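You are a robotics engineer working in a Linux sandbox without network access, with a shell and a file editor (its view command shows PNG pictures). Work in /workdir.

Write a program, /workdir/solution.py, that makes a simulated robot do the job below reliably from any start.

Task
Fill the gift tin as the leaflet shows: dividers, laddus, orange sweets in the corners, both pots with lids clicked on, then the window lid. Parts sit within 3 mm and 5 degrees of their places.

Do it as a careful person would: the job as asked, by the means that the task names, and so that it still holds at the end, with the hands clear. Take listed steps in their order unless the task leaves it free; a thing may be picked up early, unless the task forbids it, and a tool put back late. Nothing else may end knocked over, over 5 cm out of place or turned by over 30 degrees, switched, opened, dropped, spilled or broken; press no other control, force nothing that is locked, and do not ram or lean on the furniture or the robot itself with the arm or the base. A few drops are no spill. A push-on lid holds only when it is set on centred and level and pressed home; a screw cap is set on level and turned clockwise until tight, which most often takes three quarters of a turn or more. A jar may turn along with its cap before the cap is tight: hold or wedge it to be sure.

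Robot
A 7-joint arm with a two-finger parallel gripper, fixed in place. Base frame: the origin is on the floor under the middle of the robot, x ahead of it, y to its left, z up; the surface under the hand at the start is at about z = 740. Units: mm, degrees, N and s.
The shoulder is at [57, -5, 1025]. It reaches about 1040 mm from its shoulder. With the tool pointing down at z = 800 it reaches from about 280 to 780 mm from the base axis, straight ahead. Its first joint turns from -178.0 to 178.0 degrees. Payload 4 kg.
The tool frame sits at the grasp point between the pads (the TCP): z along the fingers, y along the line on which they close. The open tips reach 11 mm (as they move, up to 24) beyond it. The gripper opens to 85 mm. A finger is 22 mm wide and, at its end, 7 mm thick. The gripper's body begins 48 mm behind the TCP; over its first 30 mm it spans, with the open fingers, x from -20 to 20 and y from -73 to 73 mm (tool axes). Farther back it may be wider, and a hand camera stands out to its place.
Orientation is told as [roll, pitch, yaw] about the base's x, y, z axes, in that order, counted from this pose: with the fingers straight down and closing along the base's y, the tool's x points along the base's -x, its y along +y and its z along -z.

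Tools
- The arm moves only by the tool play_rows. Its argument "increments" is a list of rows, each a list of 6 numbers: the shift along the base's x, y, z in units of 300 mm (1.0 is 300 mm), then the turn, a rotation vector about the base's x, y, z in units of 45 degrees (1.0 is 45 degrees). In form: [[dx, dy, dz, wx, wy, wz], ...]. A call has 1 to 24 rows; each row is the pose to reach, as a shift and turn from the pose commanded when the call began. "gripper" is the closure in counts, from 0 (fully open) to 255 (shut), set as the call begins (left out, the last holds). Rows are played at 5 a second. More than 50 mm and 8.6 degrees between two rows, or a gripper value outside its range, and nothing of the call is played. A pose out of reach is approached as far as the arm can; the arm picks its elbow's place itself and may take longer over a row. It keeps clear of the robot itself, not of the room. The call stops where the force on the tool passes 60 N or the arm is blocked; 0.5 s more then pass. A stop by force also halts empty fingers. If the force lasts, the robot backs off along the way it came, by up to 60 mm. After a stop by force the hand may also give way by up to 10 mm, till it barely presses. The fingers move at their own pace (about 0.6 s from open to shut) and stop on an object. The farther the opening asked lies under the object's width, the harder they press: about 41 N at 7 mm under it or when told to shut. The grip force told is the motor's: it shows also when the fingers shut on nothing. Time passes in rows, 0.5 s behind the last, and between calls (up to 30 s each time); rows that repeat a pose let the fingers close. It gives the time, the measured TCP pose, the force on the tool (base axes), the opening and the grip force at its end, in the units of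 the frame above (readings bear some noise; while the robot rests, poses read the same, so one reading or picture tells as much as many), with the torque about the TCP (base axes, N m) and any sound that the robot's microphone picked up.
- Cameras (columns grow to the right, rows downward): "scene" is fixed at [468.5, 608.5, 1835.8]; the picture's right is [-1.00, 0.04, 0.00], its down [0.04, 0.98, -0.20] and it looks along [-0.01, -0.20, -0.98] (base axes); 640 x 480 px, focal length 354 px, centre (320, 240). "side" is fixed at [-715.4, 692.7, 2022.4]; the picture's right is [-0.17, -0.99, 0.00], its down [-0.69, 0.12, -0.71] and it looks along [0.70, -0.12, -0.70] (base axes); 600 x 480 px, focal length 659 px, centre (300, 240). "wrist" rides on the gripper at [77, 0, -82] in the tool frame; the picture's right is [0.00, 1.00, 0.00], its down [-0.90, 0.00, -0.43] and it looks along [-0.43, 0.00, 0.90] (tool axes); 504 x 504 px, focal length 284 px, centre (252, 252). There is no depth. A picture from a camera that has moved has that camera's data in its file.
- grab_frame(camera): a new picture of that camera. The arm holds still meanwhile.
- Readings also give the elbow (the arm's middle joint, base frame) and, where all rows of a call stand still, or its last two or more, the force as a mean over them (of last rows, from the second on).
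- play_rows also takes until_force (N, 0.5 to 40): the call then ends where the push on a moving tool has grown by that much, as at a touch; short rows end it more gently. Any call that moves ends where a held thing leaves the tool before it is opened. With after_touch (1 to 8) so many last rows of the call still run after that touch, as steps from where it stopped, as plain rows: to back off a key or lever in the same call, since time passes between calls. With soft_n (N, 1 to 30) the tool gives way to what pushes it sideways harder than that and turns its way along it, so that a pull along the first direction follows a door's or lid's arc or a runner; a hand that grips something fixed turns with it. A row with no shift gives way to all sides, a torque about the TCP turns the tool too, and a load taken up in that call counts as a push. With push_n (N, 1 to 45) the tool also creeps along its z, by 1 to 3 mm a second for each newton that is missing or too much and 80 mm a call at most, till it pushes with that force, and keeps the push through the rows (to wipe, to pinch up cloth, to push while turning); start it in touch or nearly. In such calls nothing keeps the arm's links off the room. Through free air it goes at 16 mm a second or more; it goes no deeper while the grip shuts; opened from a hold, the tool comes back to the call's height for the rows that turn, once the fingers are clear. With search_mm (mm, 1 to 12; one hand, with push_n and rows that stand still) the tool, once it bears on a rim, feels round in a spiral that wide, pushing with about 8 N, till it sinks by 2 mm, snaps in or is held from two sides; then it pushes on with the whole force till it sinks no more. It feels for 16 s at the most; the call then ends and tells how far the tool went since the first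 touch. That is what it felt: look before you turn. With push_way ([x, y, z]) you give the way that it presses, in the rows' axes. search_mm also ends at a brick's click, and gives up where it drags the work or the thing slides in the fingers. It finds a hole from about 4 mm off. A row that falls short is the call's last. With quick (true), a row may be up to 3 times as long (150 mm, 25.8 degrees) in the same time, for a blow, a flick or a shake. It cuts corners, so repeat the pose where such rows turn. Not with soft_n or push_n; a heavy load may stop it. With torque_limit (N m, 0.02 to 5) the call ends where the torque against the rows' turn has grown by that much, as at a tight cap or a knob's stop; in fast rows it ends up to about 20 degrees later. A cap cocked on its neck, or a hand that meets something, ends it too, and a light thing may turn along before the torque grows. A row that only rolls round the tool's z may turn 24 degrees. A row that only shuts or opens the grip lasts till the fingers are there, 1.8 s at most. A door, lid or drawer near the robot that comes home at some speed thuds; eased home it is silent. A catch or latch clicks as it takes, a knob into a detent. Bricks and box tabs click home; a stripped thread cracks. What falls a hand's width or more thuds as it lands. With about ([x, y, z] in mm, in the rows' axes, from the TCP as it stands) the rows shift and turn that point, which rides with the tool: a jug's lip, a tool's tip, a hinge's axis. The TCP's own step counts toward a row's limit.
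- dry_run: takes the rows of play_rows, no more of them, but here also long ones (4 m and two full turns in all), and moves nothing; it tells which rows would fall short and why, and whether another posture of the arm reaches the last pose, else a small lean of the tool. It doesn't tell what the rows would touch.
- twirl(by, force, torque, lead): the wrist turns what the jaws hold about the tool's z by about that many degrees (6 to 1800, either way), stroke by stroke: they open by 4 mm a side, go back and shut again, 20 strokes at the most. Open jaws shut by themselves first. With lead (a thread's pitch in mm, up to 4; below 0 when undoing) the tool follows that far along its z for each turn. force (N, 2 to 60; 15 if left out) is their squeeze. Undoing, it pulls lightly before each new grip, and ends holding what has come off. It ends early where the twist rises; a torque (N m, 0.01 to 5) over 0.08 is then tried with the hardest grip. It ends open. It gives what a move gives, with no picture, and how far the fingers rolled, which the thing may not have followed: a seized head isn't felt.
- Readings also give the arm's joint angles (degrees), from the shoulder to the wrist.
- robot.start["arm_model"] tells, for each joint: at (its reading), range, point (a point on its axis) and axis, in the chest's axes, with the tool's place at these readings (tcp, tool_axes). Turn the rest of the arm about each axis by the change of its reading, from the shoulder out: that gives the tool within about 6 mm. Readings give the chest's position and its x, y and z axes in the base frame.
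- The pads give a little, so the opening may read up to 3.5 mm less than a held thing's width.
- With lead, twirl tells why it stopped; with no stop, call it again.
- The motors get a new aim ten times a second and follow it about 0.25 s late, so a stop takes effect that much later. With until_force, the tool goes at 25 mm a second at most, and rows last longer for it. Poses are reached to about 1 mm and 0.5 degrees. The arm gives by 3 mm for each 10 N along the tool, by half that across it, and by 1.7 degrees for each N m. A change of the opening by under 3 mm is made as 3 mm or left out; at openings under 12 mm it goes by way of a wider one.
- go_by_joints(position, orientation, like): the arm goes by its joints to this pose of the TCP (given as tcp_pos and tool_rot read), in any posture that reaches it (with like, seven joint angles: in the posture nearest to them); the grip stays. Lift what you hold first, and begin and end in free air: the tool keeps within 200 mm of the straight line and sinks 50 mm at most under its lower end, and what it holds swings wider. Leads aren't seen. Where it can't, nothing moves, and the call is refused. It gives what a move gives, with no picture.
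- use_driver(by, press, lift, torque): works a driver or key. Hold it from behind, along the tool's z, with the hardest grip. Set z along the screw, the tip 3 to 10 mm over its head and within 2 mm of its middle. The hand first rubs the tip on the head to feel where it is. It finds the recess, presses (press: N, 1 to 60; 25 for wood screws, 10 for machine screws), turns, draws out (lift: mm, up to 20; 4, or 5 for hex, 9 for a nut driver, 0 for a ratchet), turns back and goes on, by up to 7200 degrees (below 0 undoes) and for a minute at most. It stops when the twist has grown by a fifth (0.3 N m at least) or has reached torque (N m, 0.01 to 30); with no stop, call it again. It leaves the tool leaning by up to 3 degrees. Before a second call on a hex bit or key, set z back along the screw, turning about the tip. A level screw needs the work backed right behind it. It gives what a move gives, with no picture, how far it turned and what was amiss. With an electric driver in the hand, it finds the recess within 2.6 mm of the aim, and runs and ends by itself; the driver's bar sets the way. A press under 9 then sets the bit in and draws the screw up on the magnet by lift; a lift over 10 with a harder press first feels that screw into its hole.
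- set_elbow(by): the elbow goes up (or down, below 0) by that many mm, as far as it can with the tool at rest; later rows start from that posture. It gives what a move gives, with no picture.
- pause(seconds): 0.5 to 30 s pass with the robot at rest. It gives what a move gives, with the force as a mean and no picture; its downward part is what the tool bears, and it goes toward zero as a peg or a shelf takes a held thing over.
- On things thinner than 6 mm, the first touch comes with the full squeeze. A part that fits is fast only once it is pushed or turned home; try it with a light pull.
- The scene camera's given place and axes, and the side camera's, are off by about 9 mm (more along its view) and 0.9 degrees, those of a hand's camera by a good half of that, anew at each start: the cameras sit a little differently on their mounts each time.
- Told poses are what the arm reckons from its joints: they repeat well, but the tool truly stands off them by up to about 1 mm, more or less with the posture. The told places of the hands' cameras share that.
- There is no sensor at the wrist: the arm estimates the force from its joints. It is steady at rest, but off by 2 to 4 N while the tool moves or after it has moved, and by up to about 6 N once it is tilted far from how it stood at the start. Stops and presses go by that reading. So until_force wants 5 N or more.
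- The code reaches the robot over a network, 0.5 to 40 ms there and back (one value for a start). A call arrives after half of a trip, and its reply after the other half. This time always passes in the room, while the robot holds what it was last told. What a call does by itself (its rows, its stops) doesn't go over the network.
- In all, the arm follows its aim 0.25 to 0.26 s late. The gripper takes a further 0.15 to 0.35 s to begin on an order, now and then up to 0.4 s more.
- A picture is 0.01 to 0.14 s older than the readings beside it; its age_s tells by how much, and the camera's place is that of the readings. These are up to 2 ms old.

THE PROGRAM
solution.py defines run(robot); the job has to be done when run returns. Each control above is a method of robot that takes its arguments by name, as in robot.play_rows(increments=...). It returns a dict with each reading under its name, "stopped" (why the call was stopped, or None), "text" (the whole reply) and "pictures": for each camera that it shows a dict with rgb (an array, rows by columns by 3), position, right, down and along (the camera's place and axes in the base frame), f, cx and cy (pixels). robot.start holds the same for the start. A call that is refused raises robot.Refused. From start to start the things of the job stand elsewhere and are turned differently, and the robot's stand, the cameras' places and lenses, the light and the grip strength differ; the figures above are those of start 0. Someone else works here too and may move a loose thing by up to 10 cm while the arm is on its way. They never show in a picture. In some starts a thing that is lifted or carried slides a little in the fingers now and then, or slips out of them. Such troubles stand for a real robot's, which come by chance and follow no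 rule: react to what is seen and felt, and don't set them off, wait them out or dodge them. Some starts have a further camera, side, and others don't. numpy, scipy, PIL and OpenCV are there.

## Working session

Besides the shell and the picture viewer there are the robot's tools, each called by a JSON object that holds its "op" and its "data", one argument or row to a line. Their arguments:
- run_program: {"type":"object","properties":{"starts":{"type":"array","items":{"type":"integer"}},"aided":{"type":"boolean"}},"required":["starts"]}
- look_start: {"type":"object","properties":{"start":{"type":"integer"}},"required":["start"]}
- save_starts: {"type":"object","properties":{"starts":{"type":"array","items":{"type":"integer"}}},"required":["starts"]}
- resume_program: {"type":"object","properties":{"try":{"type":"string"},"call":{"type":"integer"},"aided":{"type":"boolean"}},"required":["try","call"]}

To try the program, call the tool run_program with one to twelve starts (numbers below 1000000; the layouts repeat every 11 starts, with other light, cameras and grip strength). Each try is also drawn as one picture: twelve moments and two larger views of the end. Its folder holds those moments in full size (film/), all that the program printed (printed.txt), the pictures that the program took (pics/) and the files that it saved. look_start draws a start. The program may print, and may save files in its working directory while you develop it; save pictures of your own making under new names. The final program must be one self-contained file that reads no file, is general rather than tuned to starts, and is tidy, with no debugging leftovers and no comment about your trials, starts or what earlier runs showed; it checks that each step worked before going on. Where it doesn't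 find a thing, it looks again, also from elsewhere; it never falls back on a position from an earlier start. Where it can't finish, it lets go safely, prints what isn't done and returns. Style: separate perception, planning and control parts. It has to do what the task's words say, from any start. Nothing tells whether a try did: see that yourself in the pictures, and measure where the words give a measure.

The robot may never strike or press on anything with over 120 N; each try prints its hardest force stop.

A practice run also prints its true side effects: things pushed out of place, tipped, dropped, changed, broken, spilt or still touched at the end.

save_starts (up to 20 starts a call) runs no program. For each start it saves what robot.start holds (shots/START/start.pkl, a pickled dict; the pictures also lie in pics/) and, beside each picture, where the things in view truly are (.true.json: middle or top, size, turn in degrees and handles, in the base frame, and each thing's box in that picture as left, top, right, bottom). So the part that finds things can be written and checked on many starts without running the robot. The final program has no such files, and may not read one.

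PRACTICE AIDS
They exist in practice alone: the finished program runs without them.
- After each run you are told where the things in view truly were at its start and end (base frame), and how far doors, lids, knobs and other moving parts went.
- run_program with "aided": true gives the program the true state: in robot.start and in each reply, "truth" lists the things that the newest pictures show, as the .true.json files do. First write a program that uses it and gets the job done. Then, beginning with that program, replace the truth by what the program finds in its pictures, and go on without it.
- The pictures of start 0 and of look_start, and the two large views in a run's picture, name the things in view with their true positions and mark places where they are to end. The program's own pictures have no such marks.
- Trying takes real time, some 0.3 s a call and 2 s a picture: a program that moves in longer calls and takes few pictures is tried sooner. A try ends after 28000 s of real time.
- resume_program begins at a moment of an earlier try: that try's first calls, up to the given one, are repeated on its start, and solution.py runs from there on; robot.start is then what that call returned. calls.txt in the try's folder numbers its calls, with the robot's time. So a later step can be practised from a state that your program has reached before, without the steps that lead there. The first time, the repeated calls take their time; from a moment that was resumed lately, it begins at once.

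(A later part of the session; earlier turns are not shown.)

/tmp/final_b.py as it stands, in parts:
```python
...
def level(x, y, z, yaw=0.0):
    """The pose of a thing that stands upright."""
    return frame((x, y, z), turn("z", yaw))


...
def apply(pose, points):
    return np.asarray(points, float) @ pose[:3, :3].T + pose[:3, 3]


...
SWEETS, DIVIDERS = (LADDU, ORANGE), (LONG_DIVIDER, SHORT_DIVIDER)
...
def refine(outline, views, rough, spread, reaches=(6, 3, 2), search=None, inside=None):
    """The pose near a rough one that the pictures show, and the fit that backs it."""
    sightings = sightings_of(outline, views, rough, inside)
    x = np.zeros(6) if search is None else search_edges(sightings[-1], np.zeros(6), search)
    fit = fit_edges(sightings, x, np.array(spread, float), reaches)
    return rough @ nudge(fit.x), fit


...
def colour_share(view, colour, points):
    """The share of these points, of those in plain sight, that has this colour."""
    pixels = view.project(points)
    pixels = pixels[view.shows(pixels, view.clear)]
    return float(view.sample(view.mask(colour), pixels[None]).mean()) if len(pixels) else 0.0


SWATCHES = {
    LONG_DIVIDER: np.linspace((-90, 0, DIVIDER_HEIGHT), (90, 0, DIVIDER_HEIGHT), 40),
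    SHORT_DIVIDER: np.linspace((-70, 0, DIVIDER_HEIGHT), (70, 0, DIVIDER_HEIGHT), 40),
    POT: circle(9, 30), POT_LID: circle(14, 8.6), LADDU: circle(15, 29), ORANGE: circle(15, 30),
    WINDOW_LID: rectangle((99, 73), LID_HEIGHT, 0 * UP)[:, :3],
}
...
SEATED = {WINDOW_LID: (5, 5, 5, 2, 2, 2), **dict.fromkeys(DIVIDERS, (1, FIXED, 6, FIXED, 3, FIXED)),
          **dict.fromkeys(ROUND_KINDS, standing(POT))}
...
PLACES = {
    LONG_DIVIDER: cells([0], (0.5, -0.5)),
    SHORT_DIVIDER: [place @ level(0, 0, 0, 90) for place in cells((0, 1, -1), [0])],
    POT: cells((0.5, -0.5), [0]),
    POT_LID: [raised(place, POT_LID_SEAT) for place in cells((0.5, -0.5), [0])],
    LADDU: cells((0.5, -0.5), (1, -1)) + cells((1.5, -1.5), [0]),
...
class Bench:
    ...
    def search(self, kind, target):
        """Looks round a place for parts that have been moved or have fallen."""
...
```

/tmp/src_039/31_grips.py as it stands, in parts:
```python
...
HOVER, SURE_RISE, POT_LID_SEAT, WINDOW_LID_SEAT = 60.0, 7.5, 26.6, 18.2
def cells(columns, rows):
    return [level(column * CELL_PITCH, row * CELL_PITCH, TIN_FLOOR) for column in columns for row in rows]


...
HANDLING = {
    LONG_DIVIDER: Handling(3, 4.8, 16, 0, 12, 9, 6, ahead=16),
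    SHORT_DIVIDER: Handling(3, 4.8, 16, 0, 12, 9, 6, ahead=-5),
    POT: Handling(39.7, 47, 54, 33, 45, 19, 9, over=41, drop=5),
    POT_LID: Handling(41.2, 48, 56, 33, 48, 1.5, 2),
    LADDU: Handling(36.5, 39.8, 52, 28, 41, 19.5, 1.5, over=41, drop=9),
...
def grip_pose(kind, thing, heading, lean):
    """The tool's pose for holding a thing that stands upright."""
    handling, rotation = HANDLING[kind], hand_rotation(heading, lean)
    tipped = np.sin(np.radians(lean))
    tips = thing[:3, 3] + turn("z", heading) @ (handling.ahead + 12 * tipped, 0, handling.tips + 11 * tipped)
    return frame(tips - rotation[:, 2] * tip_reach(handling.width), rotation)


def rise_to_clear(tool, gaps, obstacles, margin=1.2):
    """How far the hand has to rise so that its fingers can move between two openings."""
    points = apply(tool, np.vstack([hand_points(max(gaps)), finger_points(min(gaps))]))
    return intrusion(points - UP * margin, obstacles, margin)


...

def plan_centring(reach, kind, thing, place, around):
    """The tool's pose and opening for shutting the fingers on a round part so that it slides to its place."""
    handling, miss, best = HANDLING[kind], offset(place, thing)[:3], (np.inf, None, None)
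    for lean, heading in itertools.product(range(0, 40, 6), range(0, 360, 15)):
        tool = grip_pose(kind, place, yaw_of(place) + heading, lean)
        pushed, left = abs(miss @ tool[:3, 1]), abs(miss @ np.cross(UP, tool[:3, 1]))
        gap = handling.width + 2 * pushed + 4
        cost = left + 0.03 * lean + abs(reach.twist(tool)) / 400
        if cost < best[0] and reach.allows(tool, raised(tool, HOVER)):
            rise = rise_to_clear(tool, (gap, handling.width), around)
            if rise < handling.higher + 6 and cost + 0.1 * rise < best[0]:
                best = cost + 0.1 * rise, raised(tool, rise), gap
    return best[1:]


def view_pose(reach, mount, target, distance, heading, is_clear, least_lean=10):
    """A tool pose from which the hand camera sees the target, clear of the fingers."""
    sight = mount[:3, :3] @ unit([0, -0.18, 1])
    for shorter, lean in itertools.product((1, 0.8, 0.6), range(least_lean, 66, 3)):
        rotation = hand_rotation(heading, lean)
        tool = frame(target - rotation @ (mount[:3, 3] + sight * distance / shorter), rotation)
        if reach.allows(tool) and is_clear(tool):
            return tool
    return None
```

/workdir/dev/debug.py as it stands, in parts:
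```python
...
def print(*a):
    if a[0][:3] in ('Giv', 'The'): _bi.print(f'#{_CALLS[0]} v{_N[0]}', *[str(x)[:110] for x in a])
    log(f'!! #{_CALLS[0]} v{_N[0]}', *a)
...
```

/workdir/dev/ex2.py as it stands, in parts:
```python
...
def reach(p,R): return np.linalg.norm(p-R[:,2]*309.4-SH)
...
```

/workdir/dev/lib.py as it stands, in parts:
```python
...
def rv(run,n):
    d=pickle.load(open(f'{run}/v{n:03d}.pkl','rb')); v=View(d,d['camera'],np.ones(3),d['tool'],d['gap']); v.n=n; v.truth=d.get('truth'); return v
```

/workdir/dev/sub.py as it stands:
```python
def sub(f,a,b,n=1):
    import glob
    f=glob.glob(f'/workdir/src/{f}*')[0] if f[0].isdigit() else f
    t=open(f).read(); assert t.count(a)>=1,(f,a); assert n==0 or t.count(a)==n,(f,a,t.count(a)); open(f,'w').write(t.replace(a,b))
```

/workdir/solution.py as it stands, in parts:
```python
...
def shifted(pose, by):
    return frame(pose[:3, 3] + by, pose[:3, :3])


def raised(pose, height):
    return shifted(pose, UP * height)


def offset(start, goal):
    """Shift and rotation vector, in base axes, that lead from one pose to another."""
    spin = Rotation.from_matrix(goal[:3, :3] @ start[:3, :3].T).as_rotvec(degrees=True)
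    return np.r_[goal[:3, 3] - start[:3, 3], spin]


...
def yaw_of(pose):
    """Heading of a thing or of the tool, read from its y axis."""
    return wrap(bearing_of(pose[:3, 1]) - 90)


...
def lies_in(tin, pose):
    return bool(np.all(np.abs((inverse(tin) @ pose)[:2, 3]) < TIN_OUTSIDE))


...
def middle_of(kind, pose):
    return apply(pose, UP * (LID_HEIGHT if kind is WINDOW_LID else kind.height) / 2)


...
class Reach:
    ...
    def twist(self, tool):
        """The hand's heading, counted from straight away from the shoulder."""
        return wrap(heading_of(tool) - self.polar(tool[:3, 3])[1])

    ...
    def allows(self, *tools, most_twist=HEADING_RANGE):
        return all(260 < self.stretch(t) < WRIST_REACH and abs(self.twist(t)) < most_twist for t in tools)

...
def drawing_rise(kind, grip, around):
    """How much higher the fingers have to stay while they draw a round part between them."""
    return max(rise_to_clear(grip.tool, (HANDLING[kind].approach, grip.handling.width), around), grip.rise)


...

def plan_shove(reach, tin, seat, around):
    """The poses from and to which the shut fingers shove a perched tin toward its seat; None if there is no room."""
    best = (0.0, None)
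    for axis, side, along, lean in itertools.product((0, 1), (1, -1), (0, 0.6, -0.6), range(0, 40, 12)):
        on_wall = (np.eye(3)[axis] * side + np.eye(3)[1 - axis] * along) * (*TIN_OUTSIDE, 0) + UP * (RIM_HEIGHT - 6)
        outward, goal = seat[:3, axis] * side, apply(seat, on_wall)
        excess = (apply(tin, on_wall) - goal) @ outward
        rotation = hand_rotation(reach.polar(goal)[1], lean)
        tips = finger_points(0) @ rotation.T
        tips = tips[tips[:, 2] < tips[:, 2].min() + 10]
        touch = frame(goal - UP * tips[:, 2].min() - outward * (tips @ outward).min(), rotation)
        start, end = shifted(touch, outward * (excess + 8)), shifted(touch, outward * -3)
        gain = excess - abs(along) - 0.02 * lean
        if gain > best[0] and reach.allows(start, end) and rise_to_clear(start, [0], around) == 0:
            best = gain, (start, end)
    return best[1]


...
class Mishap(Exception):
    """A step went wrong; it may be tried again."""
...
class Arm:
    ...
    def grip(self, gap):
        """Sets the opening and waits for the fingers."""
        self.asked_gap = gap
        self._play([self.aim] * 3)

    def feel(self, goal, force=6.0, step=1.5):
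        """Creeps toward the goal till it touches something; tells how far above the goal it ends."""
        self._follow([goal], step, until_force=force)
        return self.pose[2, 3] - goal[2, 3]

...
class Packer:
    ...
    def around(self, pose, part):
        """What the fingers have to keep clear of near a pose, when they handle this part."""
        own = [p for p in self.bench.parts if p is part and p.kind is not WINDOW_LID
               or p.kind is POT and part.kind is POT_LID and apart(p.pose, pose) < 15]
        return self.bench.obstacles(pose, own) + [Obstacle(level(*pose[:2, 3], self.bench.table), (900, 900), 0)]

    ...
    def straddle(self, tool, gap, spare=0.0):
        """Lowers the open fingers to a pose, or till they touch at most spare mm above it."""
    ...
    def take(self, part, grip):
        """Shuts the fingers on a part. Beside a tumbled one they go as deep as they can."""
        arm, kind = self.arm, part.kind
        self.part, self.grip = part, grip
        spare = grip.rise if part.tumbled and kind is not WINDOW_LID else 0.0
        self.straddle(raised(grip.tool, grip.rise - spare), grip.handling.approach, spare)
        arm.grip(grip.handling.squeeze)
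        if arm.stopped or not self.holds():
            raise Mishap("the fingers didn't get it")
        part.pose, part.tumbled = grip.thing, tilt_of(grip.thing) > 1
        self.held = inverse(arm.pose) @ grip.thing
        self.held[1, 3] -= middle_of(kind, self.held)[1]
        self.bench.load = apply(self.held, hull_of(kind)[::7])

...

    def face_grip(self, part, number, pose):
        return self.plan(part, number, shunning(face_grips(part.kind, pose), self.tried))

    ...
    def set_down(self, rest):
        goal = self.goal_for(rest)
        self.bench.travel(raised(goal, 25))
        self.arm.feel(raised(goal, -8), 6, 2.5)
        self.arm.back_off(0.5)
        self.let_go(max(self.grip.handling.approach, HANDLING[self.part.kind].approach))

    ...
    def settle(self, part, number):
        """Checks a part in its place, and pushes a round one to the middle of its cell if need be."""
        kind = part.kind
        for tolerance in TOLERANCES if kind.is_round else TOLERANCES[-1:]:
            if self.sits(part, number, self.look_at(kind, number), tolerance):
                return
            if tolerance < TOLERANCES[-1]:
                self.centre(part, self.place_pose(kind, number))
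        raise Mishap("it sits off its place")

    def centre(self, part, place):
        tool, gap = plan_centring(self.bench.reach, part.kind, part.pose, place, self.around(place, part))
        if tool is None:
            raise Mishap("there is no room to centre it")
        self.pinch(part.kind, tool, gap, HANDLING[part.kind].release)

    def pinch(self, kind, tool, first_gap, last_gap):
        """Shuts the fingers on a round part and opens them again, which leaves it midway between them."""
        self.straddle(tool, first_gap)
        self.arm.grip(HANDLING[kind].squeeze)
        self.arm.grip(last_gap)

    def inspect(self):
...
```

View /tmp/m1.png

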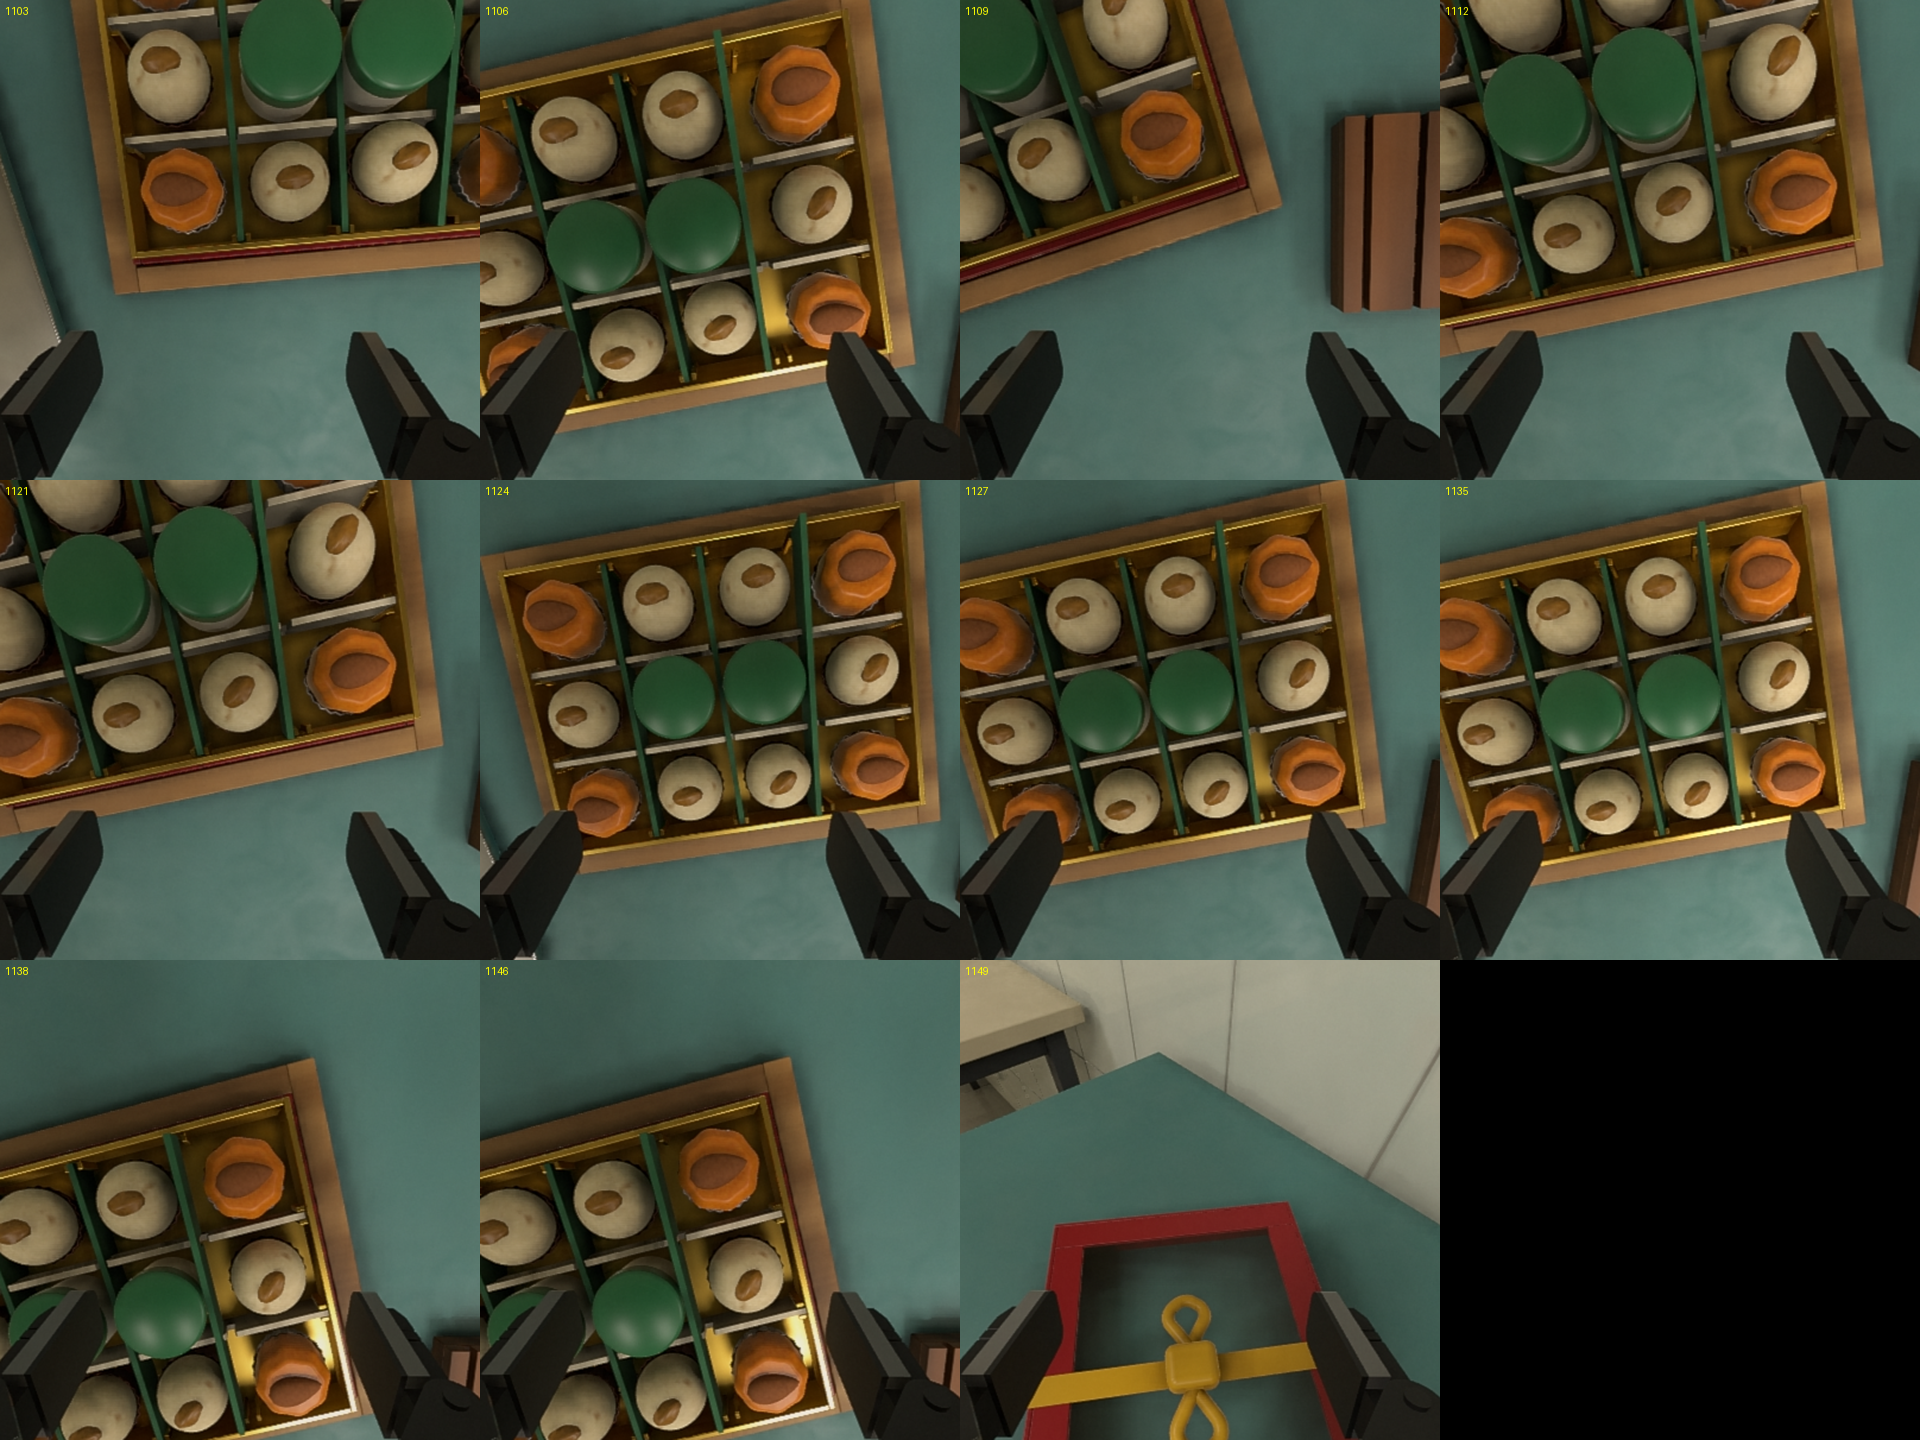

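```bash
cd /workdir; rm -rf /tmp/src_040; cp -r src /tmp/src_040
cat > /tmp/e1.py <<'E'
exec(open('/workdir/dev/sub.py').read())
t=open('/workdir/src/31_grips.py').read()
a=t.index('def plan_centring'); b=t.index('def view_pose')
t=t[:a]+'''def plan_centring(reach, kind, thing, place, around):
    """The tool's poses for taking a round part low down in its cell and for leaving it in its place, or None."""
    handling, miss, best = HANDLING[kind], offset(place, thing)[:3] * (1, 1, 0), (np.inf, None)
    for lean, heading in itertools.product(range(0, 40, 6), range(0, 360, 15)):
        end = grip_pose(kind, place, yaw_of(place) + heading, lean)
        start, cost = shifted(end, miss), 0.03 * lean + abs(reach.twist(end)) / 400
        if cost < best[0] and reach.allows(start, raised(start, HOVER)):
            rise = max(rise_to_clear(tool, (handling.release, handling.width), around) for tool in (start, end))
            if rise < handling.higher + 6 and cost + 0.3 * rise < best[0]:
                best = cost + 0.3 * rise, (raised(start, rise), raised(end, rise + 1.5))
    return best[1]


'''+t[b:]
open('/workdir/src/31_grips.py','w').write(t)
sub('60','''        tool, gap = plan_centring(self.bench.reach, part.kind, part.pose, place, self.around(place, part))
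        if tool is None:
            raise Mishap("there is no room to centre it")
        self.pinch(part.kind, tool, gap, HANDLING[part.kind].release)

    def pinch(self, kind, tool, first_gap, last_gap):
        """Shuts the fingers on a round part and opens them again, which leaves it midway between them."""
        self.straddle(tool, first_gap)
        self.arm.grip(HANDLING[kind].squeeze)
        self.arm.grip(last_gap)
''','''        handling = HANDLING[part.kind]
        poses = plan_centring(self.bench.reach, part.kind, part.pose, place, self.around(place, part))
        if poses is None:
            raise Mishap("there is no room to centre it")
        start, end = poses
        self.straddle(start, handling.release)
        self.arm.grip(handling.squeeze)
        self.arm.feel(end, 8)
        self.arm.grip(handling.release)
''')
sub('60','and pushes a round one to the middle','and shifts a round one to the middle')
sub('60','''            self.part, self.grip = part, grip
            self.pinch(kind, raised(grip.tool, drawing_rise(kind, grip, around)), HANDLING[kind].approach,
                       grip.handling.approach)
        self.take(part, grip)
        self.set_down(rest)
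''','''            self.draw_in(part, grip, around)
        self.take(part, grip)
        if kind.is_round and lies_in(bench.tin, part.pose):
            self.arm.feel(shifted(self.arm.aim, way_out(bench.tin, middle_of(kind, part.pose))), 8)
        self.set_down(rest)
''')
sub('60','''    def face_grip(self, part, number, pose):''','''    def draw_in(self, part, grip, around):
        """Shuts the fingers on a round part and opens them a little, which leaves it midway between them."""
        self.part, self.grip = part, grip
        self.straddle(raised(grip.tool, drawing_rise(part.kind, grip, around)), HANDLING[part.kind].approach)
        self.arm.grip(grip.handling.squeeze)
        self.arm.grip(grip.handling.approach)

    def face_grip(self, part, number, pose):''')
sub('32','''def plan_shove(''','''def way_out(tin, middle):
    """The first shift for a part in a cell: up and away from the dividers, which it would drag along."""
    ways = [(tin @ cell)[:2, 3] - middle[:2] for cell in cells((-1.5, -0.5, 0.5, 1.5), (-1, 0, 1))]
    way = min(ways, key=np.linalg.norm)
    return np.r_[way * 3.5 / max(np.linalg.norm(way), 3.5), 2.5]


def plan_shove(''')
E
python /tmp/e1.py; dev/build.sh; grep -n "pinch" solution.py
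cat dev/ov.py | head -30; ls runs | sed 's/_start.*//' | uniq -c | tail -22 | tr '\n' ' '; grep -l "by fill_place inspect\|inspect look" runs/*/log.txt | wc -l
```

```text
# ov.py run cols scale n n ... [crop=x,y,w,h]
exec(open('/workdir/dev/lib.py').read())
a=sys.argv; run=sorted(glob.glob(f'/workdir/runs/*{a[1]}'))[-1]; O=pickle.load(open(run+'/over.pk','rb')) if os.path.exists(run+'/over.pk') else {}
crop=[tuple(map(int,k[5:].split(','))) for k in a if k.startswith('crop=')]; raw='raw' in a
ns=[]
for k in a[4:]:
    if k[0].isdigit(): p=list(map(int,k.split('-'))); ns+=range(p[0],p[-1]+1)
ims=[]
for n in ns:
    im=draw(rv(run,n),[] if raw else [o[0] for o in O.get(n,[])],s=float(a[3]),rad=12,crop=(crop[0][:2],*crop[0][2:]) if crop else None).copy(); cv2.putText(im,str(n),(4,20),0,.7,(255,255,255),2); ims.append(im)
sheet(ims,int(a[2]))
      4 023       1 024       4 025       1 026       1 027       6 028       1 029       6 030       6 031       1 032       1 033       1 034       1 035       1 036      11 037       1 038      11 039      11 040       1 041       1 042       1 043       1 044 32
```

```bash
cd /workdir; cat dev/lib.py; ls dev; cat dev/judge.py | head -60; grep -n "inspect" runs/037_start69/log.txt | head; sed -n 1,218p src/21_view.py | grep -n "def \|class "
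```

```text
import pickle,glob,sys,os; sys.path.insert(0,"/workdir/dev")
for _f in sorted(glob.glob('/workdir/src/*.py')):
    exec(compile(open(_f).read(),_f,'exec'))
np.set_printoptions(precision=2,suppress=True,linewidth=200)
def draw(view,pts,cols=((255,0,0),(0,0,255),(255,0,255),(0,255,255),(255,255,0),(0,255,0)),s=2,crop=None,gamma=0.8,rad=16):
    im=cv2.resize(np.uint8(255*np.clip(view.rgb/255,0,1)**gamma),None,fx=s,fy=s,interpolation=cv2.INTER_CUBIC)
    for i,P in enumerate(pts):
        for p in P:
            if np.abs(p).max()<2000: cv2.circle(im,tuple(np.round(((p+.5)*s-.5)*16).astype(int)),rad,cols[i%len(cols)],-1,cv2.LINE_AA,4)
    if crop is not None:
        (x,y),w,h=crop; x=int(np.clip(x-w/2,0,view.size[0]-w)*s); y=int(np.clip(y-h/2,0,view.size[1]-h)*s); im=im[y:y+int(h*s),x:x+int(w*s)]
    return im
def sheet(ims,cols,out='/tmp/m1.png'):
    h=max(i.shape[0] for i in ims); w=max(i.shape[1] for i in ims)
    W=np.zeros((h*(-(-len(ims)//cols)),w*cols,3),np.uint8)
    for k,i in enumerate(ims): W[h*(k//cols):h*(k//cols)+i.shape[0],w*(k%cols):w*(k%cols)+i.shape[1]]=i
    cv2.imwrite(out,W[:,:,::-1])
def rawview(f,X):
    d=pickle.load(open(f,'rb')); C=np.c_[d['right'],d['down'],d['along']]
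    T=frame(d['p'],Rotation.from_matrix(C@CAMERA_MOUNT[:3,:3].T).as_matrix())
    g=colour_gains(d['rgb']); v=View(d,T@CAMERA_MOUNT@nudge(X),np.ones(3) if g is None else g,T,d['gap']); v.truth=d.get('truth'); return v
_J=pickle.load(open('/workdir/dev/joint.pk','rb')); JX={s:z[:6] for s,z in zip(_J[0],_J[4])}; JT={s:z[6:10] for s,z in zip(_J[0],_J[4])}
def jv(s,n): return rawview(f'/workdir/runs/005_start{s}/{n}.pkl',JX[s])
def tri(obs):
    A=np.zeros((3,3));b=np.zeros(3)
    for v,uv in obs:
        d=unit(v.camera[:3,:3]@np.r_[(np.array(uv)-v.centre)/v.focal,1]); M=np.eye(3)-np.outer(d,d); A+=M; b+=M@v.camera[:3,3]
    p=np.linalg.solve(A,b); return p,[float(np.linalg.norm(v.project(p)-uv).round(1)) for v,uv in obs]
JX[4]=np.array([4.09,3.57,-0.54,0.36,0.1,-0.37])
def v4(n): return rawview(f'/workdir/runs/004_start4/{n}.pkl',JX[4])
def startview(s,cam='scene'):
    o=pickle.load(open(f'/workdir/shots/{s}/start.pkl','rb')); p=o['pictures'].get(cam)
    if p is None: return None
    return View(p,frame(p['position'],np.c_[p['right'],p['down'],p['along']]),colour_gains(p['rgb']))
def rv(run,n):
    d=pickle.load(open(f'{run}/v{n:03d}.pkl','rb')); v=View(d,d['camera'],np.ones(3),d['tool'],d['gap']); v.n=n; v.truth=d.get('truth'); return v
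base.py
build.sh
cal.py
cases.py
debug.py
dims.py
drop.py
ex1.py
ex2.py
go.py
go.txt
grips.py
joint.pk
joint.py
judge.py
lg.sh
lib.py
lidshift.py
measure039.py
mont.py
ov.py
pics.py
resume.py
s1.py
s2.py
s3.py
s4.py
s4skip.txt
s5.py
sub.py
sum.sh
sv.py
t1.py
t2.py
t3.py
t4.py
t5.py
t6.py
t7.py
watch.py
zoom.py
# judge.py run...: worst miss of the parts from their places at the last look (aided runs)
exec(open('/workdir/dev/lib.py').read())
import re
for run in sys.argv[1:]:
  for d in sorted(glob.glob(f'/workdir/runs/{run}*')):
    log=open(d+'/log.txt').read(); n=int(re.findall(r'picture (\d+) wrist',log)[-1]); T=pickle.load(open(f'{d}/v{n:03d}.pkl','rb'))['truth']
    if not T: continue
    div=[t for t in T if 'divider' in t['name']]; c=np.mean([t['centre'][:2] for t in div],0); yaw=[t['yaw'] for t in div if 'long' in t['name']][0]
    e=[]
    for t in T:
        if 'divider' in t['name'] or 'centre' not in t: continue
        p=turn('z',-yaw)[:2,:2]@(np.array(t['centre'][:2])-c); g=np.array([(np.floor(p[0]/51)+.5)*51,np.round(p[1]/51)*51]); e.append(np.linalg.norm(p-g))
    print(d[14:],'worst',np.round(sorted(e)[-3:],1),'mishaps',log.count('!!')-1,'unwinds',log.count('unwound'),log.strip().split('!!')[-1].split('\n')[0][:60])
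960:   picture 69 wrist call#453 by fill_place inspect look
26:def colour_gains(rgb):
33:class View:
36:    def __init__(self, picture, camera, gains, tool=None, gap=None):
44:    def pixels(self, in_camera):
47:    def project(self, points):
50:    def on_plane(self, pixels, height):
58:    def sample(image, pixels):
63:    def hsv(self):
68:    def mask(self, colour):
76:    def cover(self, solids):
85:    def clear(self):
97:    def hide(self, corners):
101:    def lay(self, pose, edges):
109:    def shows(self, pixels, clear, margin=3):
114:    def trace(self, at, normals, contrast, reach, inside=None):
139:class Sighting:
148:    def edges(self, x):
158:class Fit:
166:    def share(self):
170:def fit_edges(sightings, x, spread, reaches=(6, 3, 2), least_step=7.0):
184:        def misses(x):
189:        def cost(x):
200:def search_edges(sighting, x, spans, width=2.0, full_step=30.0):
215:def span(reach, step):
```

```bash
cd /workdir; cat > dev/divstat.py <<'E'
exec(open('/workdir/dev/lib.py').read())
import re
for d in sorted(glob.glob('/workdir/runs/*')):
    if not os.path.exists(d+'/log.txt'): continue
    log=open(d+'/log.txt').read()
    for m in re.finditer(r'picture (\d+) wrist call#\d+ by \w+ inspect look',log):
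        n=int(m[1]); r=re.search(rf'fit rim v{n} .* at \[(.*)\] (\S+)',log)
        if not r: continue
        tin=level(*map(float,r[1].split()),float(r[2])); v=rv(d,n); out=[]
        for k in DIVIDERS:
            for pl in PLACES[k]:
                p=tin@pl; pose,fit=refine(k.outline,[v],p,SEATED[k],(7,3,2)); c=colour_share(v,k.colour,apply(pose,SWATCHES[k])); o=offset(p,pose)
                out.append(f'{fit.share:.2f}/{c:.1f} {np.hypot(*o[:2]):.1f} {o[2]:4.1f} {np.abs(o[3:]).max():.1f}')
        print(d[14:],n,' | '.join(out))
E
python dev/divstat.py
```

```text
013_start23 71 1.00/0.9 0.3  0.5 0.5 | 0.86/0.8 2.3  5.3 0.0 | 0.99/0.8 0.1 -0.6 1.4 | 0.89/1.0 0.5 -1.1 0.6 | 0.84/1.0 0.2  0.9 0.8
025_start38 155 0.98/0.9 0.1  0.4 0.9 | 0.88/0.8 1.4  4.6 0.2 | 0.94/0.8 1.0  1.3 1.2 | 0.68/1.0 0.9 -2.1 0.1 | 0.80/1.0 0.5  1.4 0.2
025_start38 161 0.98/0.9 0.1 -0.0 0.6 | 0.91/0.8 2.1  5.5 0.1 | 0.90/0.7 0.6 -0.7 0.7 | 0.68/1.0 1.0 -2.4 0.4 | 0.78/1.0 1.4  1.0 0.3
025_start38 167 0.98/0.9 0.0  0.1 0.7 | 0.88/0.8 1.7  5.0 0.2 | 0.91/0.8 1.1  1.0 1.4 | 0.65/1.0 0.1 -2.0 0.2 | 0.77/1.0 0.4  1.4 0.0
025_start38 177 1.00/0.9 0.4  0.3 0.4 | 0.86/0.8 1.7  4.7 0.0 | 0.89/0.7 0.5 -1.1 0.5 | 0.74/1.0 1.3 -2.4 0.2 | 0.77/1.0 0.6  2.0 0.1
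028_start45 67 1.00/0.9 0.1  0.4 0.1 | 0.86/0.8 2.3  5.6 0.3 | 0.94/0.8 0.2 -1.7 0.5 | 0.83/1.0 0.7 -0.8 0.3 | 0.84/1.0 1.0 -0.1 0.0
028_start46 69 0.99/0.9 0.2  0.2 0.4 | 0.86/0.8 2.5  4.9 0.1 | 0.98/1.0 1.8  5.7 3.3 | 0.90/1.0 0.4 -0.5 0.3 | 0.90/1.0 0.2  1.1 0.9
028_start47 104 1.00/0.9 0.2  0.1 0.4 | 0.92/0.9 2.5  5.0 0.1 | 0.88/0.8 0.1 -1.3 2.6 | 0.82/1.0 1.2 -1.2 0.0 | 0.85/1.0 0.5 -0.9 0.2
028_start48 66 1.00/0.9 0.1  0.3 0.3 | 0.93/0.8 0.7  2.9 0.8 | 0.94/0.8 0.2 -0.3 0.4 | 0.84/1.0 0.7 -1.1 0.3 | 0.76/0.9 0.4  0.2 1.1
028_start49 96 1.00/0.9 0.5  0.4 0.3 | 0.86/0.8 2.3  4.7 0.2 | 0.84/0.7 0.7 -0.3 0.9 | 0.74/1.0 0.0 -0.2 0.2 | 0.70/1.0 0.2  1.2 0.9
028_start49 108 0.95/0.9 0.5  1.7 0.1 | 0.92/0.7 1.8 -3.2 0.0 | 0.95/0.7 1.6  5.1 2.3 | 0.76/1.0 0.2 -0.7 0.3 | 0.72/0.9 0.5  1.2 0.6
030_start44 83 1.00/0.9 0.3  0.3 0.5 | 0.86/0.9 1.6  5.0 0.9 | 0.98/0.8 0.7 -0.6 2.1 | 0.69/1.0 0.2  0.0 0.9 | 0.58/0.9 0.3  1.7 0.1
030_start50 69 0.91/0.9 0.7 -0.7 1.8 | 0.92/0.7 0.9  3.5 1.1 | 0.92/0.9 0.9 -0.8 0.9 | 0.82/1.0 2.0 -2.7 0.0 | 0.85/1.0 0.5 -1.4 0.5
030_start51 70 0.89/0.9 0.6  0.4 1.0 | 0.88/0.9 2.3  5.4 0.4 | 0.92/0.6 0.4 -1.4 1.0 | 0.70/0.9 2.0 -1.7 0.4 | 0.75/0.9 1.7  0.2 1.4
030_start52 71 1.00/0.9 0.3 -0.0 0.5 | 0.86/0.8 2.5  4.9 0.1 | 0.99/1.0 0.3  0.8 0.8 | 0.86/1.0 0.5 -0.6 0.4 | 0.84/1.0 1.1 -0.2 1.1
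030_start53 89 1.00/0.9 0.1  0.3 0.0 | 0.86/0.9 2.4  4.7 0.1 | 0.95/1.0 0.9  2.6 1.3 | 0.65/1.0 0.2  1.7 0.2 | 0.76/1.0 0.2 -0.8 1.0
030_start54 81 0.99/0.9 0.2 -0.3 0.7 | 0.95/0.8 0.4  1.1 0.2 | 0.90/0.8 0.9  2.2 2.5 | 0.78/1.0 1.5  0.1 0.3 | 0.82/1.0 1.4 -0.1 0.8
030_start54 87 1.00/0.9 0.2 -0.4 0.8 | 0.93/0.8 0.8  1.9 0.4 | 0.92/0.8 0.9  2.5 1.4 | 0.81/1.0 1.1  0.1 1.0 | 0.78/1.0 1.0 -0.5 1.0
031_start55 120 1.00/0.9 0.4  0.3 0.3 | 0.95/0.8 0.5  1.2 0.1 | 0.98/0.9 0.0  0.4 0.5 | 0.83/1.0 0.0 -0.2 0.0 | 0.82/1.0 0.3 -0.6 0.8
031_start55 126 0.94/0.9 0.1  1.2 0.4 | 0.99/0.8 0.1  0.6 0.3 | 0.99/0.9 0.1  0.5 0.1 | 0.81/1.0 0.4  0.2 0.3 | 0.86/1.0 0.2 -0.5 0.4
031_start56 105 1.00/0.9 0.4  0.1 0.4 | 0.93/0.7 0.7  1.5 0.2 | 0.90/0.9 0.3 -0.9 0.1 | 0.88/1.0 0.6  0.4 0.4 | 0.91/1.0 0.1 -0.2 0.1
031_start56 120 0.98/0.9 0.4  0.1 1.1 | 0.93/0.7 1.2 -2.7 0.4 | 0.84/0.9 0.2 -1.5 0.1 | 0.78/1.0 0.6  0.1 0.4 | 0.86/1.0 0.2 -0.3 0.4
031_start56 133 0.99/0.9 0.2  0.1 0.9 | 0.89/0.7 1.0 -2.2 0.3 | 0.59/0.8 0.3 -1.4 0.1 | 0.84/1.0 0.7  0.8 0.5 | 0.90/1.0 0.0 -0.4 0.4
031_start56 161 0.93/0.9 1.3  1.9 0.6 | 0.86/0.8 1.5  4.4 0.2 | 0.98/1.0 0.4  0.1 0.9 | 0.83/1.0 0.6 -0.9 0.8 | 0.84/1.0 0.4  1.3 0.5
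031_start57 147 1.00/0.9 0.2 -0.0 0.4 | 0.88/0.8 2.5  5.0 0.0 | 0.64/0.6 0.7  1.6 1.6 | 0.80/0.9 1.5  0.8 0.6 | 0.70/0.9 0.1  0.5 0.9
031_start57 153 1.00/0.9 0.3  0.5 0.5 | 0.89/0.8 2.0  4.5 0.0 | 0.47/0.5 0.7  2.3 1.6 | 0.61/0.9 0.1  1.8 0.7 | 0.69/0.9 0.0  0.9 1.2
031_start57 159 0.98/0.9 0.4  0.3 0.7 | 0.86/0.8 2.4  5.3 0.3 | 0.53/0.5 0.8  2.1 1.5 | 0.72/0.9 0.5  1.6 0.8 | 0.72/0.9 1.6  0.8 0.4
031_start57 169 1.00/0.9 0.0  0.3 0.2 | 0.86/0.9 2.3  4.8 0.2 | 0.50/0.5 0.7  2.3 1.8 | 0.75/0.9 1.5  1.0 0.6 | 0.77/0.9 0.1  0.5 0.4
031_start58 127 1.00/0.9 0.1  0.2 0.0 | 0.98/0.7 0.1  0.7 0.0 | 0.95/0.9 1.7  5.6 2.6 | 0.89/1.0 0.1 -0.0 0.0 | 0.90/1.0 0.4 -0.3 0.2
031_start58 144 1.00/0.9 0.3  0.1 0.5 | 0.93/0.8 0.7  1.1 0.5 | 0.90/0.8 2.0  5.6 2.9 | 0.88/1.0 0.1 -0.6 0.3 | 0.90/1.0 0.4 -0.1 0.1
031_start59 125 1.00/0.9 0.3  0.1 0.3 | 1.00/0.8 0.1  0.5 0.0 | 0.97/0.9 0.5  0.9 0.6 | 0.75/1.0 0.7 -0.4 0.3 | 0.76/0.9 0.1  0.2 0.5
032_start55 5 1.00/0.9 0.3  0.7 0.3 | 1.00/0.8 0.1  0.6 0.0 | 0.92/0.9 0.2  0.3 0.2 | 0.83/1.0 0.1 -0.4 0.1 | 0.81/1.0 0.5 -0.3 0.3
037_start61 75 0.97/0.9 0.8 -0.4 1.5 | 1.00/0.6 0.2  0.7 0.1 | 0.94/1.0 0.9 -1.0 2.3 | 0.92/1.0 0.2 -0.3 0.2 | 0.88/1.0 1.1  1.4 0.2
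037_start62 89 1.00/0.9 0.2 -0.1 0.5 | 0.88/0.8 2.1  4.5 0.3 | 0.97/0.9 0.7 -0.6 0.4 | 0.88/1.0 0.9 -0.5 0.6 | 0.89/1.0 0.3  0.7 0.4
037_start63 81 1.00/0.9 0.4  0.1 0.6 | 0.89/0.9 2.4  4.9 0.2 | 0.95/0.9 0.3 -1.4 0.7 | 0.80/1.0 0.5  0.0 0.7 | 0.69/1.0 0.7  1.2 0.2
037_start64 75 1.00/0.9 0.0 -0.4 0.1 | 0.88/0.9 2.2  5.4 0.6 | 0.78/0.7 1.2  4.8 1.6 | 0.77/0.9 0.1 -0.8 0.2 | 0.78/0.9 0.2 -0.2 0.1
037_start65 80 1.00/0.9 0.3  0.8 0.7 | 0.86/0.9 2.4  5.1 0.1 | 0.92/0.8 1.7  6.1 3.0 | 0.81/1.0 0.6  1.6 0.8 | 0.70/1.0 0.3  0.3 1.0
037_start66 82 1.00/0.9 0.5 -0.2 0.5 | 0.88/0.9 2.8  5.0 0.1 | 0.91/1.0 0.1  0.2 0.2 | 0.78/1.0 0.5 -1.2 0.8 | 0.74/1.0 0.2  0.5 0.2
037_start67 88 1.00/0.9 0.3  0.0 0.5 | 0.86/0.8 2.6  5.2 0.0 | 0.91/0.9 1.8  6.1 2.8 | 0.90/1.0 1.2 -1.0 0.1 | 0.88/1.0 0.1 -0.0 1.0
037_start68 79 1.00/0.9 0.1 -0.1 0.2 | 0.90/0.7 1.2  1.9 0.0 | 0.97/0.9 0.0 -0.6 0.7 | 0.90/1.0 0.1  0.3 0.7 | 0.83/1.0 0.9 -1.4 0.6
037_start68 85 1.00/0.9 0.1 -0.2 0.1 | 0.93/0.7 0.7  1.5 0.2 | 0.97/0.9 0.1 -1.4 0.1 | 0.88/1.0 0.1  0.4 0.4 | 0.84/1.0 0.9 -1.5 0.7
037_start69 69 1.00/0.9 0.2  0.1 0.4 | 0.91/0.8 1.0  2.6 0.7 | 0.97/0.8 1.8  5.1 2.5 | 0.84/1.0 0.5 -0.2 0.6 | 0.83/1.0 0.1  0.7 1.1
037_start70 102 0.97/0.9 0.8  0.5 0.9 | 0.88/0.8 1.8  4.5 0.3 | 0.91/0.8 0.4 -0.9 0.2 | 0.83/1.0 0.3 -1.3 0.1 | 0.70/1.0 0.2 -0.2 0.7
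037_start70 108 0.98/0.9 0.6  0.3 0.8 | 0.88/0.8 2.0  4.4 0.3 | 0.95/0.9 0.3 -1.6 0.5 | 0.83/1.0 0.3 -1.0 0.2 | 0.72/1.0 0.8 -1.2 0.4
037_start70 118 0.95/0.9 0.3  1.4 0.3 | 0.92/0.7 0.8 -1.0 0.3 | 0.95/0.8 0.4 -0.8 0.2 | 0.84/1.0 0.1 -0.6 0.1 | 0.68/0.9 0.1 -1.7 0.1
037_start70 133 0.95/0.9 0.6  1.7 0.1 | 0.91/0.7 1.2 -1.2 0.1 | 0.92/0.9 0.4 -1.3 0.1 | 0.72/1.0 0.4 -0.5 0.8 | 0.62/1.0 0.6 -2.4 0.1
037_start71 71 1.00/0.9 0.2  0.5 0.1 | 0.86/0.8 2.2  4.6 0.1 | 0.85/0.7 0.6  1.8 0.6 | 0.83/1.0 0.6 -0.8 0.6 | 0.82/1.0 0.0  0.4 0.4
037_start71 77 1.00/0.9 0.1  0.4 0.2 | 0.86/0.8 2.0  4.6 0.1 | 0.88/0.6 0.4  0.9 0.3 | 0.73/1.0 0.7 -0.4 0.6 | 0.82/1.0 0.0  0.4 0.0
038_start70 5 1.00/0.9 0.4  0.3 0.5 | 0.86/0.8 2.1  4.3 0.1 | 0.93/0.9 0.2  0.2 0.2 | 0.76/1.0 0.2 -1.1 0.3 | 0.74/1.0 0.0 -0.2 0.6
041_start8090 69 1.00/0.9 0.4  0.6 0.5 | 0.88/0.8 2.0  4.3 0.2 | 0.93/0.7 0.4 -0.5 0.6 | 0.74/1.0 0.8 -0.8 0.0 | 0.70/1.0 1.0 -0.1 0.7
```

```bash
cd /workdir; cat runs/040_start8090/pics/1124_wrist.json | head -c 900; echo; grep "^mount" runs/041_start8090/log.txt; sed -n 26,218p src/21_view.py
```

```text
{"position": [587.9, 382.8, 958.7], "right": [0.5822, -0.8131, -0.0032], "down": [-0.8017, -0.5746, 0.1651], "along": [-0.1361, -0.0934, -0.9863], "f": 283.8, "cx": 252.0, "cy": 252.0, "age_s": 0.138}
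mount [5.64 5.01 0.40 0.86 -0.15 -0.30] tin [591.2 379.0 740.5] 135.0
def colour_gains(rgb):
    """Channel gains that give the table top its usual colour; None if it isn't in the picture."""
    hue, sat, val = cv2.split(cv2.cvtColor(np.float32(rgb) / 255, cv2.COLOR_RGB2HSV))
    table = (hue > 140) & (hue < 200) & (sat > 0.17) & (val > 0.22)
    return TABLE_COLOUR / np.median(rgb[table], axis=0) if table.mean() > 0.02 else None


class View:
    """A colour-balanced picture and its camera. A wrist view also knows the tool and its gap."""

    def __init__(self, picture, camera, gains, tool=None, gap=None):
        self.rgb = np.float32(picture["rgb"] * gains)
        self.focal = picture["f"]
        self.centre = np.array([picture["cx"], picture["cy"]]) - 0.5
        self.size = np.array(self.rgb.shape[1::-1])
        self.camera, self.tool, self.gap = camera, tool, gap
        self._masks = {}

    def pixels(self, in_camera):
        return in_camera[..., :2] / np.maximum(in_camera[..., 2:], 5.0) * self.focal + self.centre

    def project(self, points):
        return self.pixels(apply(inverse(self.camera), points))

    def on_plane(self, pixels, height):
        """Where the rays through these pixels meet a level plane."""
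        flat = (np.asarray(pixels, float) - self.centre) / self.focal
        rays = np.c_[flat, np.ones(len(flat))] @ self.camera[:3, :3].T
        run = (height - self.camera[2, 3]) / np.minimum(rays[:, 2], -0.02)
        return self.camera[:3, 3] + rays * run[:, None]

    @staticmethod
    def sample(image, pixels):
        """Interpolated values at a two-dimensional array of pixels."""
        return cv2.remap(image, np.float32(pixels), None, cv2.INTER_LINEAR)

    @cached_property
    def hsv(self):
        smooth = cv2.GaussianBlur(self.rgb, (0, 0), 0.7)
        hue, sat, val = cv2.split(cv2.cvtColor(smooth / 255, cv2.COLOR_RGB2HSV))
        return np.where(hue > 300, hue - 360, hue), sat, val

    def mask(self, colour):
        """1 where the picture has that colour; several names may be joined by "or"."""
        if colour not in self._masks:
            within = [[(c >= low) & (c <= high) for c, (low, high) in zip(self.hsv, COLOURS[name])]
                      for name in colour.split(" or ")]
            self._masks[colour] = np.float32(np.all(within, axis=1).any(0))
        return self._masks[colour]

    def cover(self, solids):
        """1 where any of these convex solids, given by their corners, lies in the picture."""
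        covered = np.zeros(self.rgb.shape[:2], np.uint8)
        for corners in solids:
            pixels = np.clip(self.project(corners), -5000, 5000)
            cv2.fillConvexPoly(covered, cv2.convexHull(np.int32(np.round(pixels))), 1)
        return covered

    @cached_property
    def clear(self):
        """1 where things may show: past the gripper, or for a fixed camera on the table top."""
        if self.tool is not None:
            covered = self.cover([apply(self.tool, corners) for corners in gripper_solids(self.gap)])
            return np.float32(1 - cv2.dilate(covered, np.ones((5, 5), np.uint8)))
        table = cv2.morphologyEx(np.uint8(self.mask("table")), cv2.MORPH_OPEN, np.ones((5, 5), np.uint8))
        patches = cv2.findContours(table, cv2.RETR_EXTERNAL, cv2.CHAIN_APPROX_SIMPLE)[0]
        top = np.zeros(table.shape, np.float32)
        if patches:
            cv2.fillConvexPoly(top, cv2.convexHull(max(patches, key=cv2.contourArea)), 1)
        return top

    def hide(self, corners):
        """Leaves a convex solid out of what the picture is taken to show."""
        self.clear = self.clear * (1 - cv2.dilate(self.cover([corners]), np.ones((5, 5), np.uint8)))

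    def lay(self, pose, edges):
        """Pixels and outward normals of the edges of a thing with this pose in the camera."""
        at = self.pixels(apply(pose, edges[:, :3]))
        along = unit(self.pixels(apply(pose, edges[:, :3] + 0.1 * edges[:, 3:6])) - at)
        outward = self.pixels(apply(pose, edges[:, :3] + 0.1 * edges[:, 6:9])) - at
        normals = np.c_[along[:, 1], -along[:, 0]]
        return at, normals * np.where((normals * outward).sum(1) < 0, -1, 1)[:, None]

    def shows(self, pixels, clear, margin=3):
        inside = np.all((pixels > margin) & (pixels < self.size - 1 - margin), axis=-1)
        column, row = np.moveaxis(np.clip(np.round(pixels), 0, self.size - 1).astype(int), -1, 0)
        return inside if clear is None else inside & (clear[row, column] > 0.5)

    def trace(self, at, normals, contrast, reach, inside=None):
        """Finds each edge along its normal; gives the pixels and the heights of the steps.

        With a colour for the inside, any step that leaves this colour counts, whatever its contrast.
        """
        steps = np.arange(-reach - 1.5, reach + 1.6, 0.5)
        across = at[:, None] + normals[:, None] * steps[None, :, None]
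        along = np.c_[-normals[:, 1], normals[:, 0]][:, None]
        colour = np.mean([self.sample(self.rgb, across + along * s) for s in (-1, 0, 1)], axis=0)
        drop = (colour[:, :-4] + colour[:, 1:-3] - colour[:, 3:-1] - colour[:, 4:]) / 2
        if inside is None:
            slope = np.einsum("nkc,nc->nk", drop, contrast)
        else:
            within = self.sample(self.mask(inside), across[:, 2:-2] - 3 * normals[:, None])
            slope = np.linalg.norm(drop, axis=2) * cv2.blur(within, (3, 1))
        steps = steps[3:-3]
        before, here, after = slope[:, :-2], slope[:, 1:-1], slope[:, 2:]
        peaks = np.where((here >= before) & (here >= after), here, 0)
        best = np.argmax(peaks * np.exp(-0.5 * (steps / reach) ** 2), axis=1)
        a, b, c, height = (v[np.arange(len(at)), best] for v in (before, here, after, peaks))
        fine = 0.25 * (a - c) / np.minimum(a - 2 * b + c, -1e-6)
        return at + normals * (steps[best] + np.clip(fine, -0.5, 0.5))[:, None], height


@dataclass
class Sighting:
    """A model seen in one view: parameters give its pose in the camera, the eye its edges."""

    view: View
    outline: object
    in_camera: object
    clear: object = None
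    inside: str = None

    def edges(self, x):
        """The edges that the picture can show, their pixels and their normals."""
        pose = self.in_camera(x)
        edges = self.outline(inverse(pose)[:3, 3])
        at, normals = self.view.lay(pose, edges)
        seen = self.view.shows(at, self.clear) & (apply(pose, edges[:, :3])[:, 2] > 20)
        return edges[seen], at[seen], normals[seen]


@dataclass
class Fit:
    """Fitted parameters, and how many of the model's visible edge points bear them out."""

    x: np.ndarray
    hits: int
    visible: int

    @property
    def share(self):
        return self.hits / max(self.visible, 1)


def fit_edges(sightings, x, spread, reaches=(6, 3, 2), least_step=7.0):
    """Moves the models onto the pictures' edges; spread is how far each parameter may stray."""
    x = origin = np.array(x, float)
    hits = visible = 0
    for reach in reaches:
        matches, visible = [], 0
        for sighting in sightings:
            edges, at, normals = sighting.edges(x)
            if len(edges):
                found, step = sighting.view.trace(at, normals, edges[:, 9:], reach, sighting.inside)
                good = step > least_step
                matches.append((sighting, edges[good, :3], found[good], normals[good]))
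                visible += len(edges)

        def misses(x):
            gaps = [((s.view.pixels(apply(s.in_camera(x), points)) - found) * normals).sum(1)
                    for s, points, found, normals in matches]
            return np.concatenate(gaps + [np.zeros(0)])

        def cost(x):
            scale = 0.2 * reach
            gaps = misses(x)
            tamed = np.sign(gaps) * scale * np.sqrt(np.log1p((gaps / scale) ** 2))
            return np.r_[tamed, 0.5 * (x - origin) / spread]

        x = least_squares(cost, x, max_nfev=20, ftol=1e-5).x
        hits = int((np.abs(misses(x)) < 1.0).sum())
    return Fit(x, hits, visible)


def search_edges(sighting, x, spans, width=2.0, full_step=30.0):
    """The point of a parameter grid around x at which the model's edges meet most contrast."""
    edges, _, normals = sighting.edges(x)
    if not len(edges):
        return np.array(x, float)
    view = sighting.view
    grid = np.array(x, float) + np.array(list(itertools.product(*spans)), float)
    poses = np.array([sighting.in_camera(point) for point in grid])
    at = view.pixels(np.einsum("gij,nj->gni", poses[:, :3, :3], edges[:, :3]) + poses[:, None, :3, 3])
    smooth = cv2.GaussianBlur(view.rgb, (0, 0), width / 2)
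    drop = view.sample(smooth, at - normals * width) - view.sample(smooth, at + normals * width)
    step = np.clip(np.einsum("gnc,nc->gn", drop, edges[:, 9:]), -full_step / 2, full_step)
    return grid[np.argmax((step * view.shows(at, sighting.clear, width + 1)).sum(1))]


def span(reach, step):
    return np.arange(-reach, reach + step / 2, step)
```

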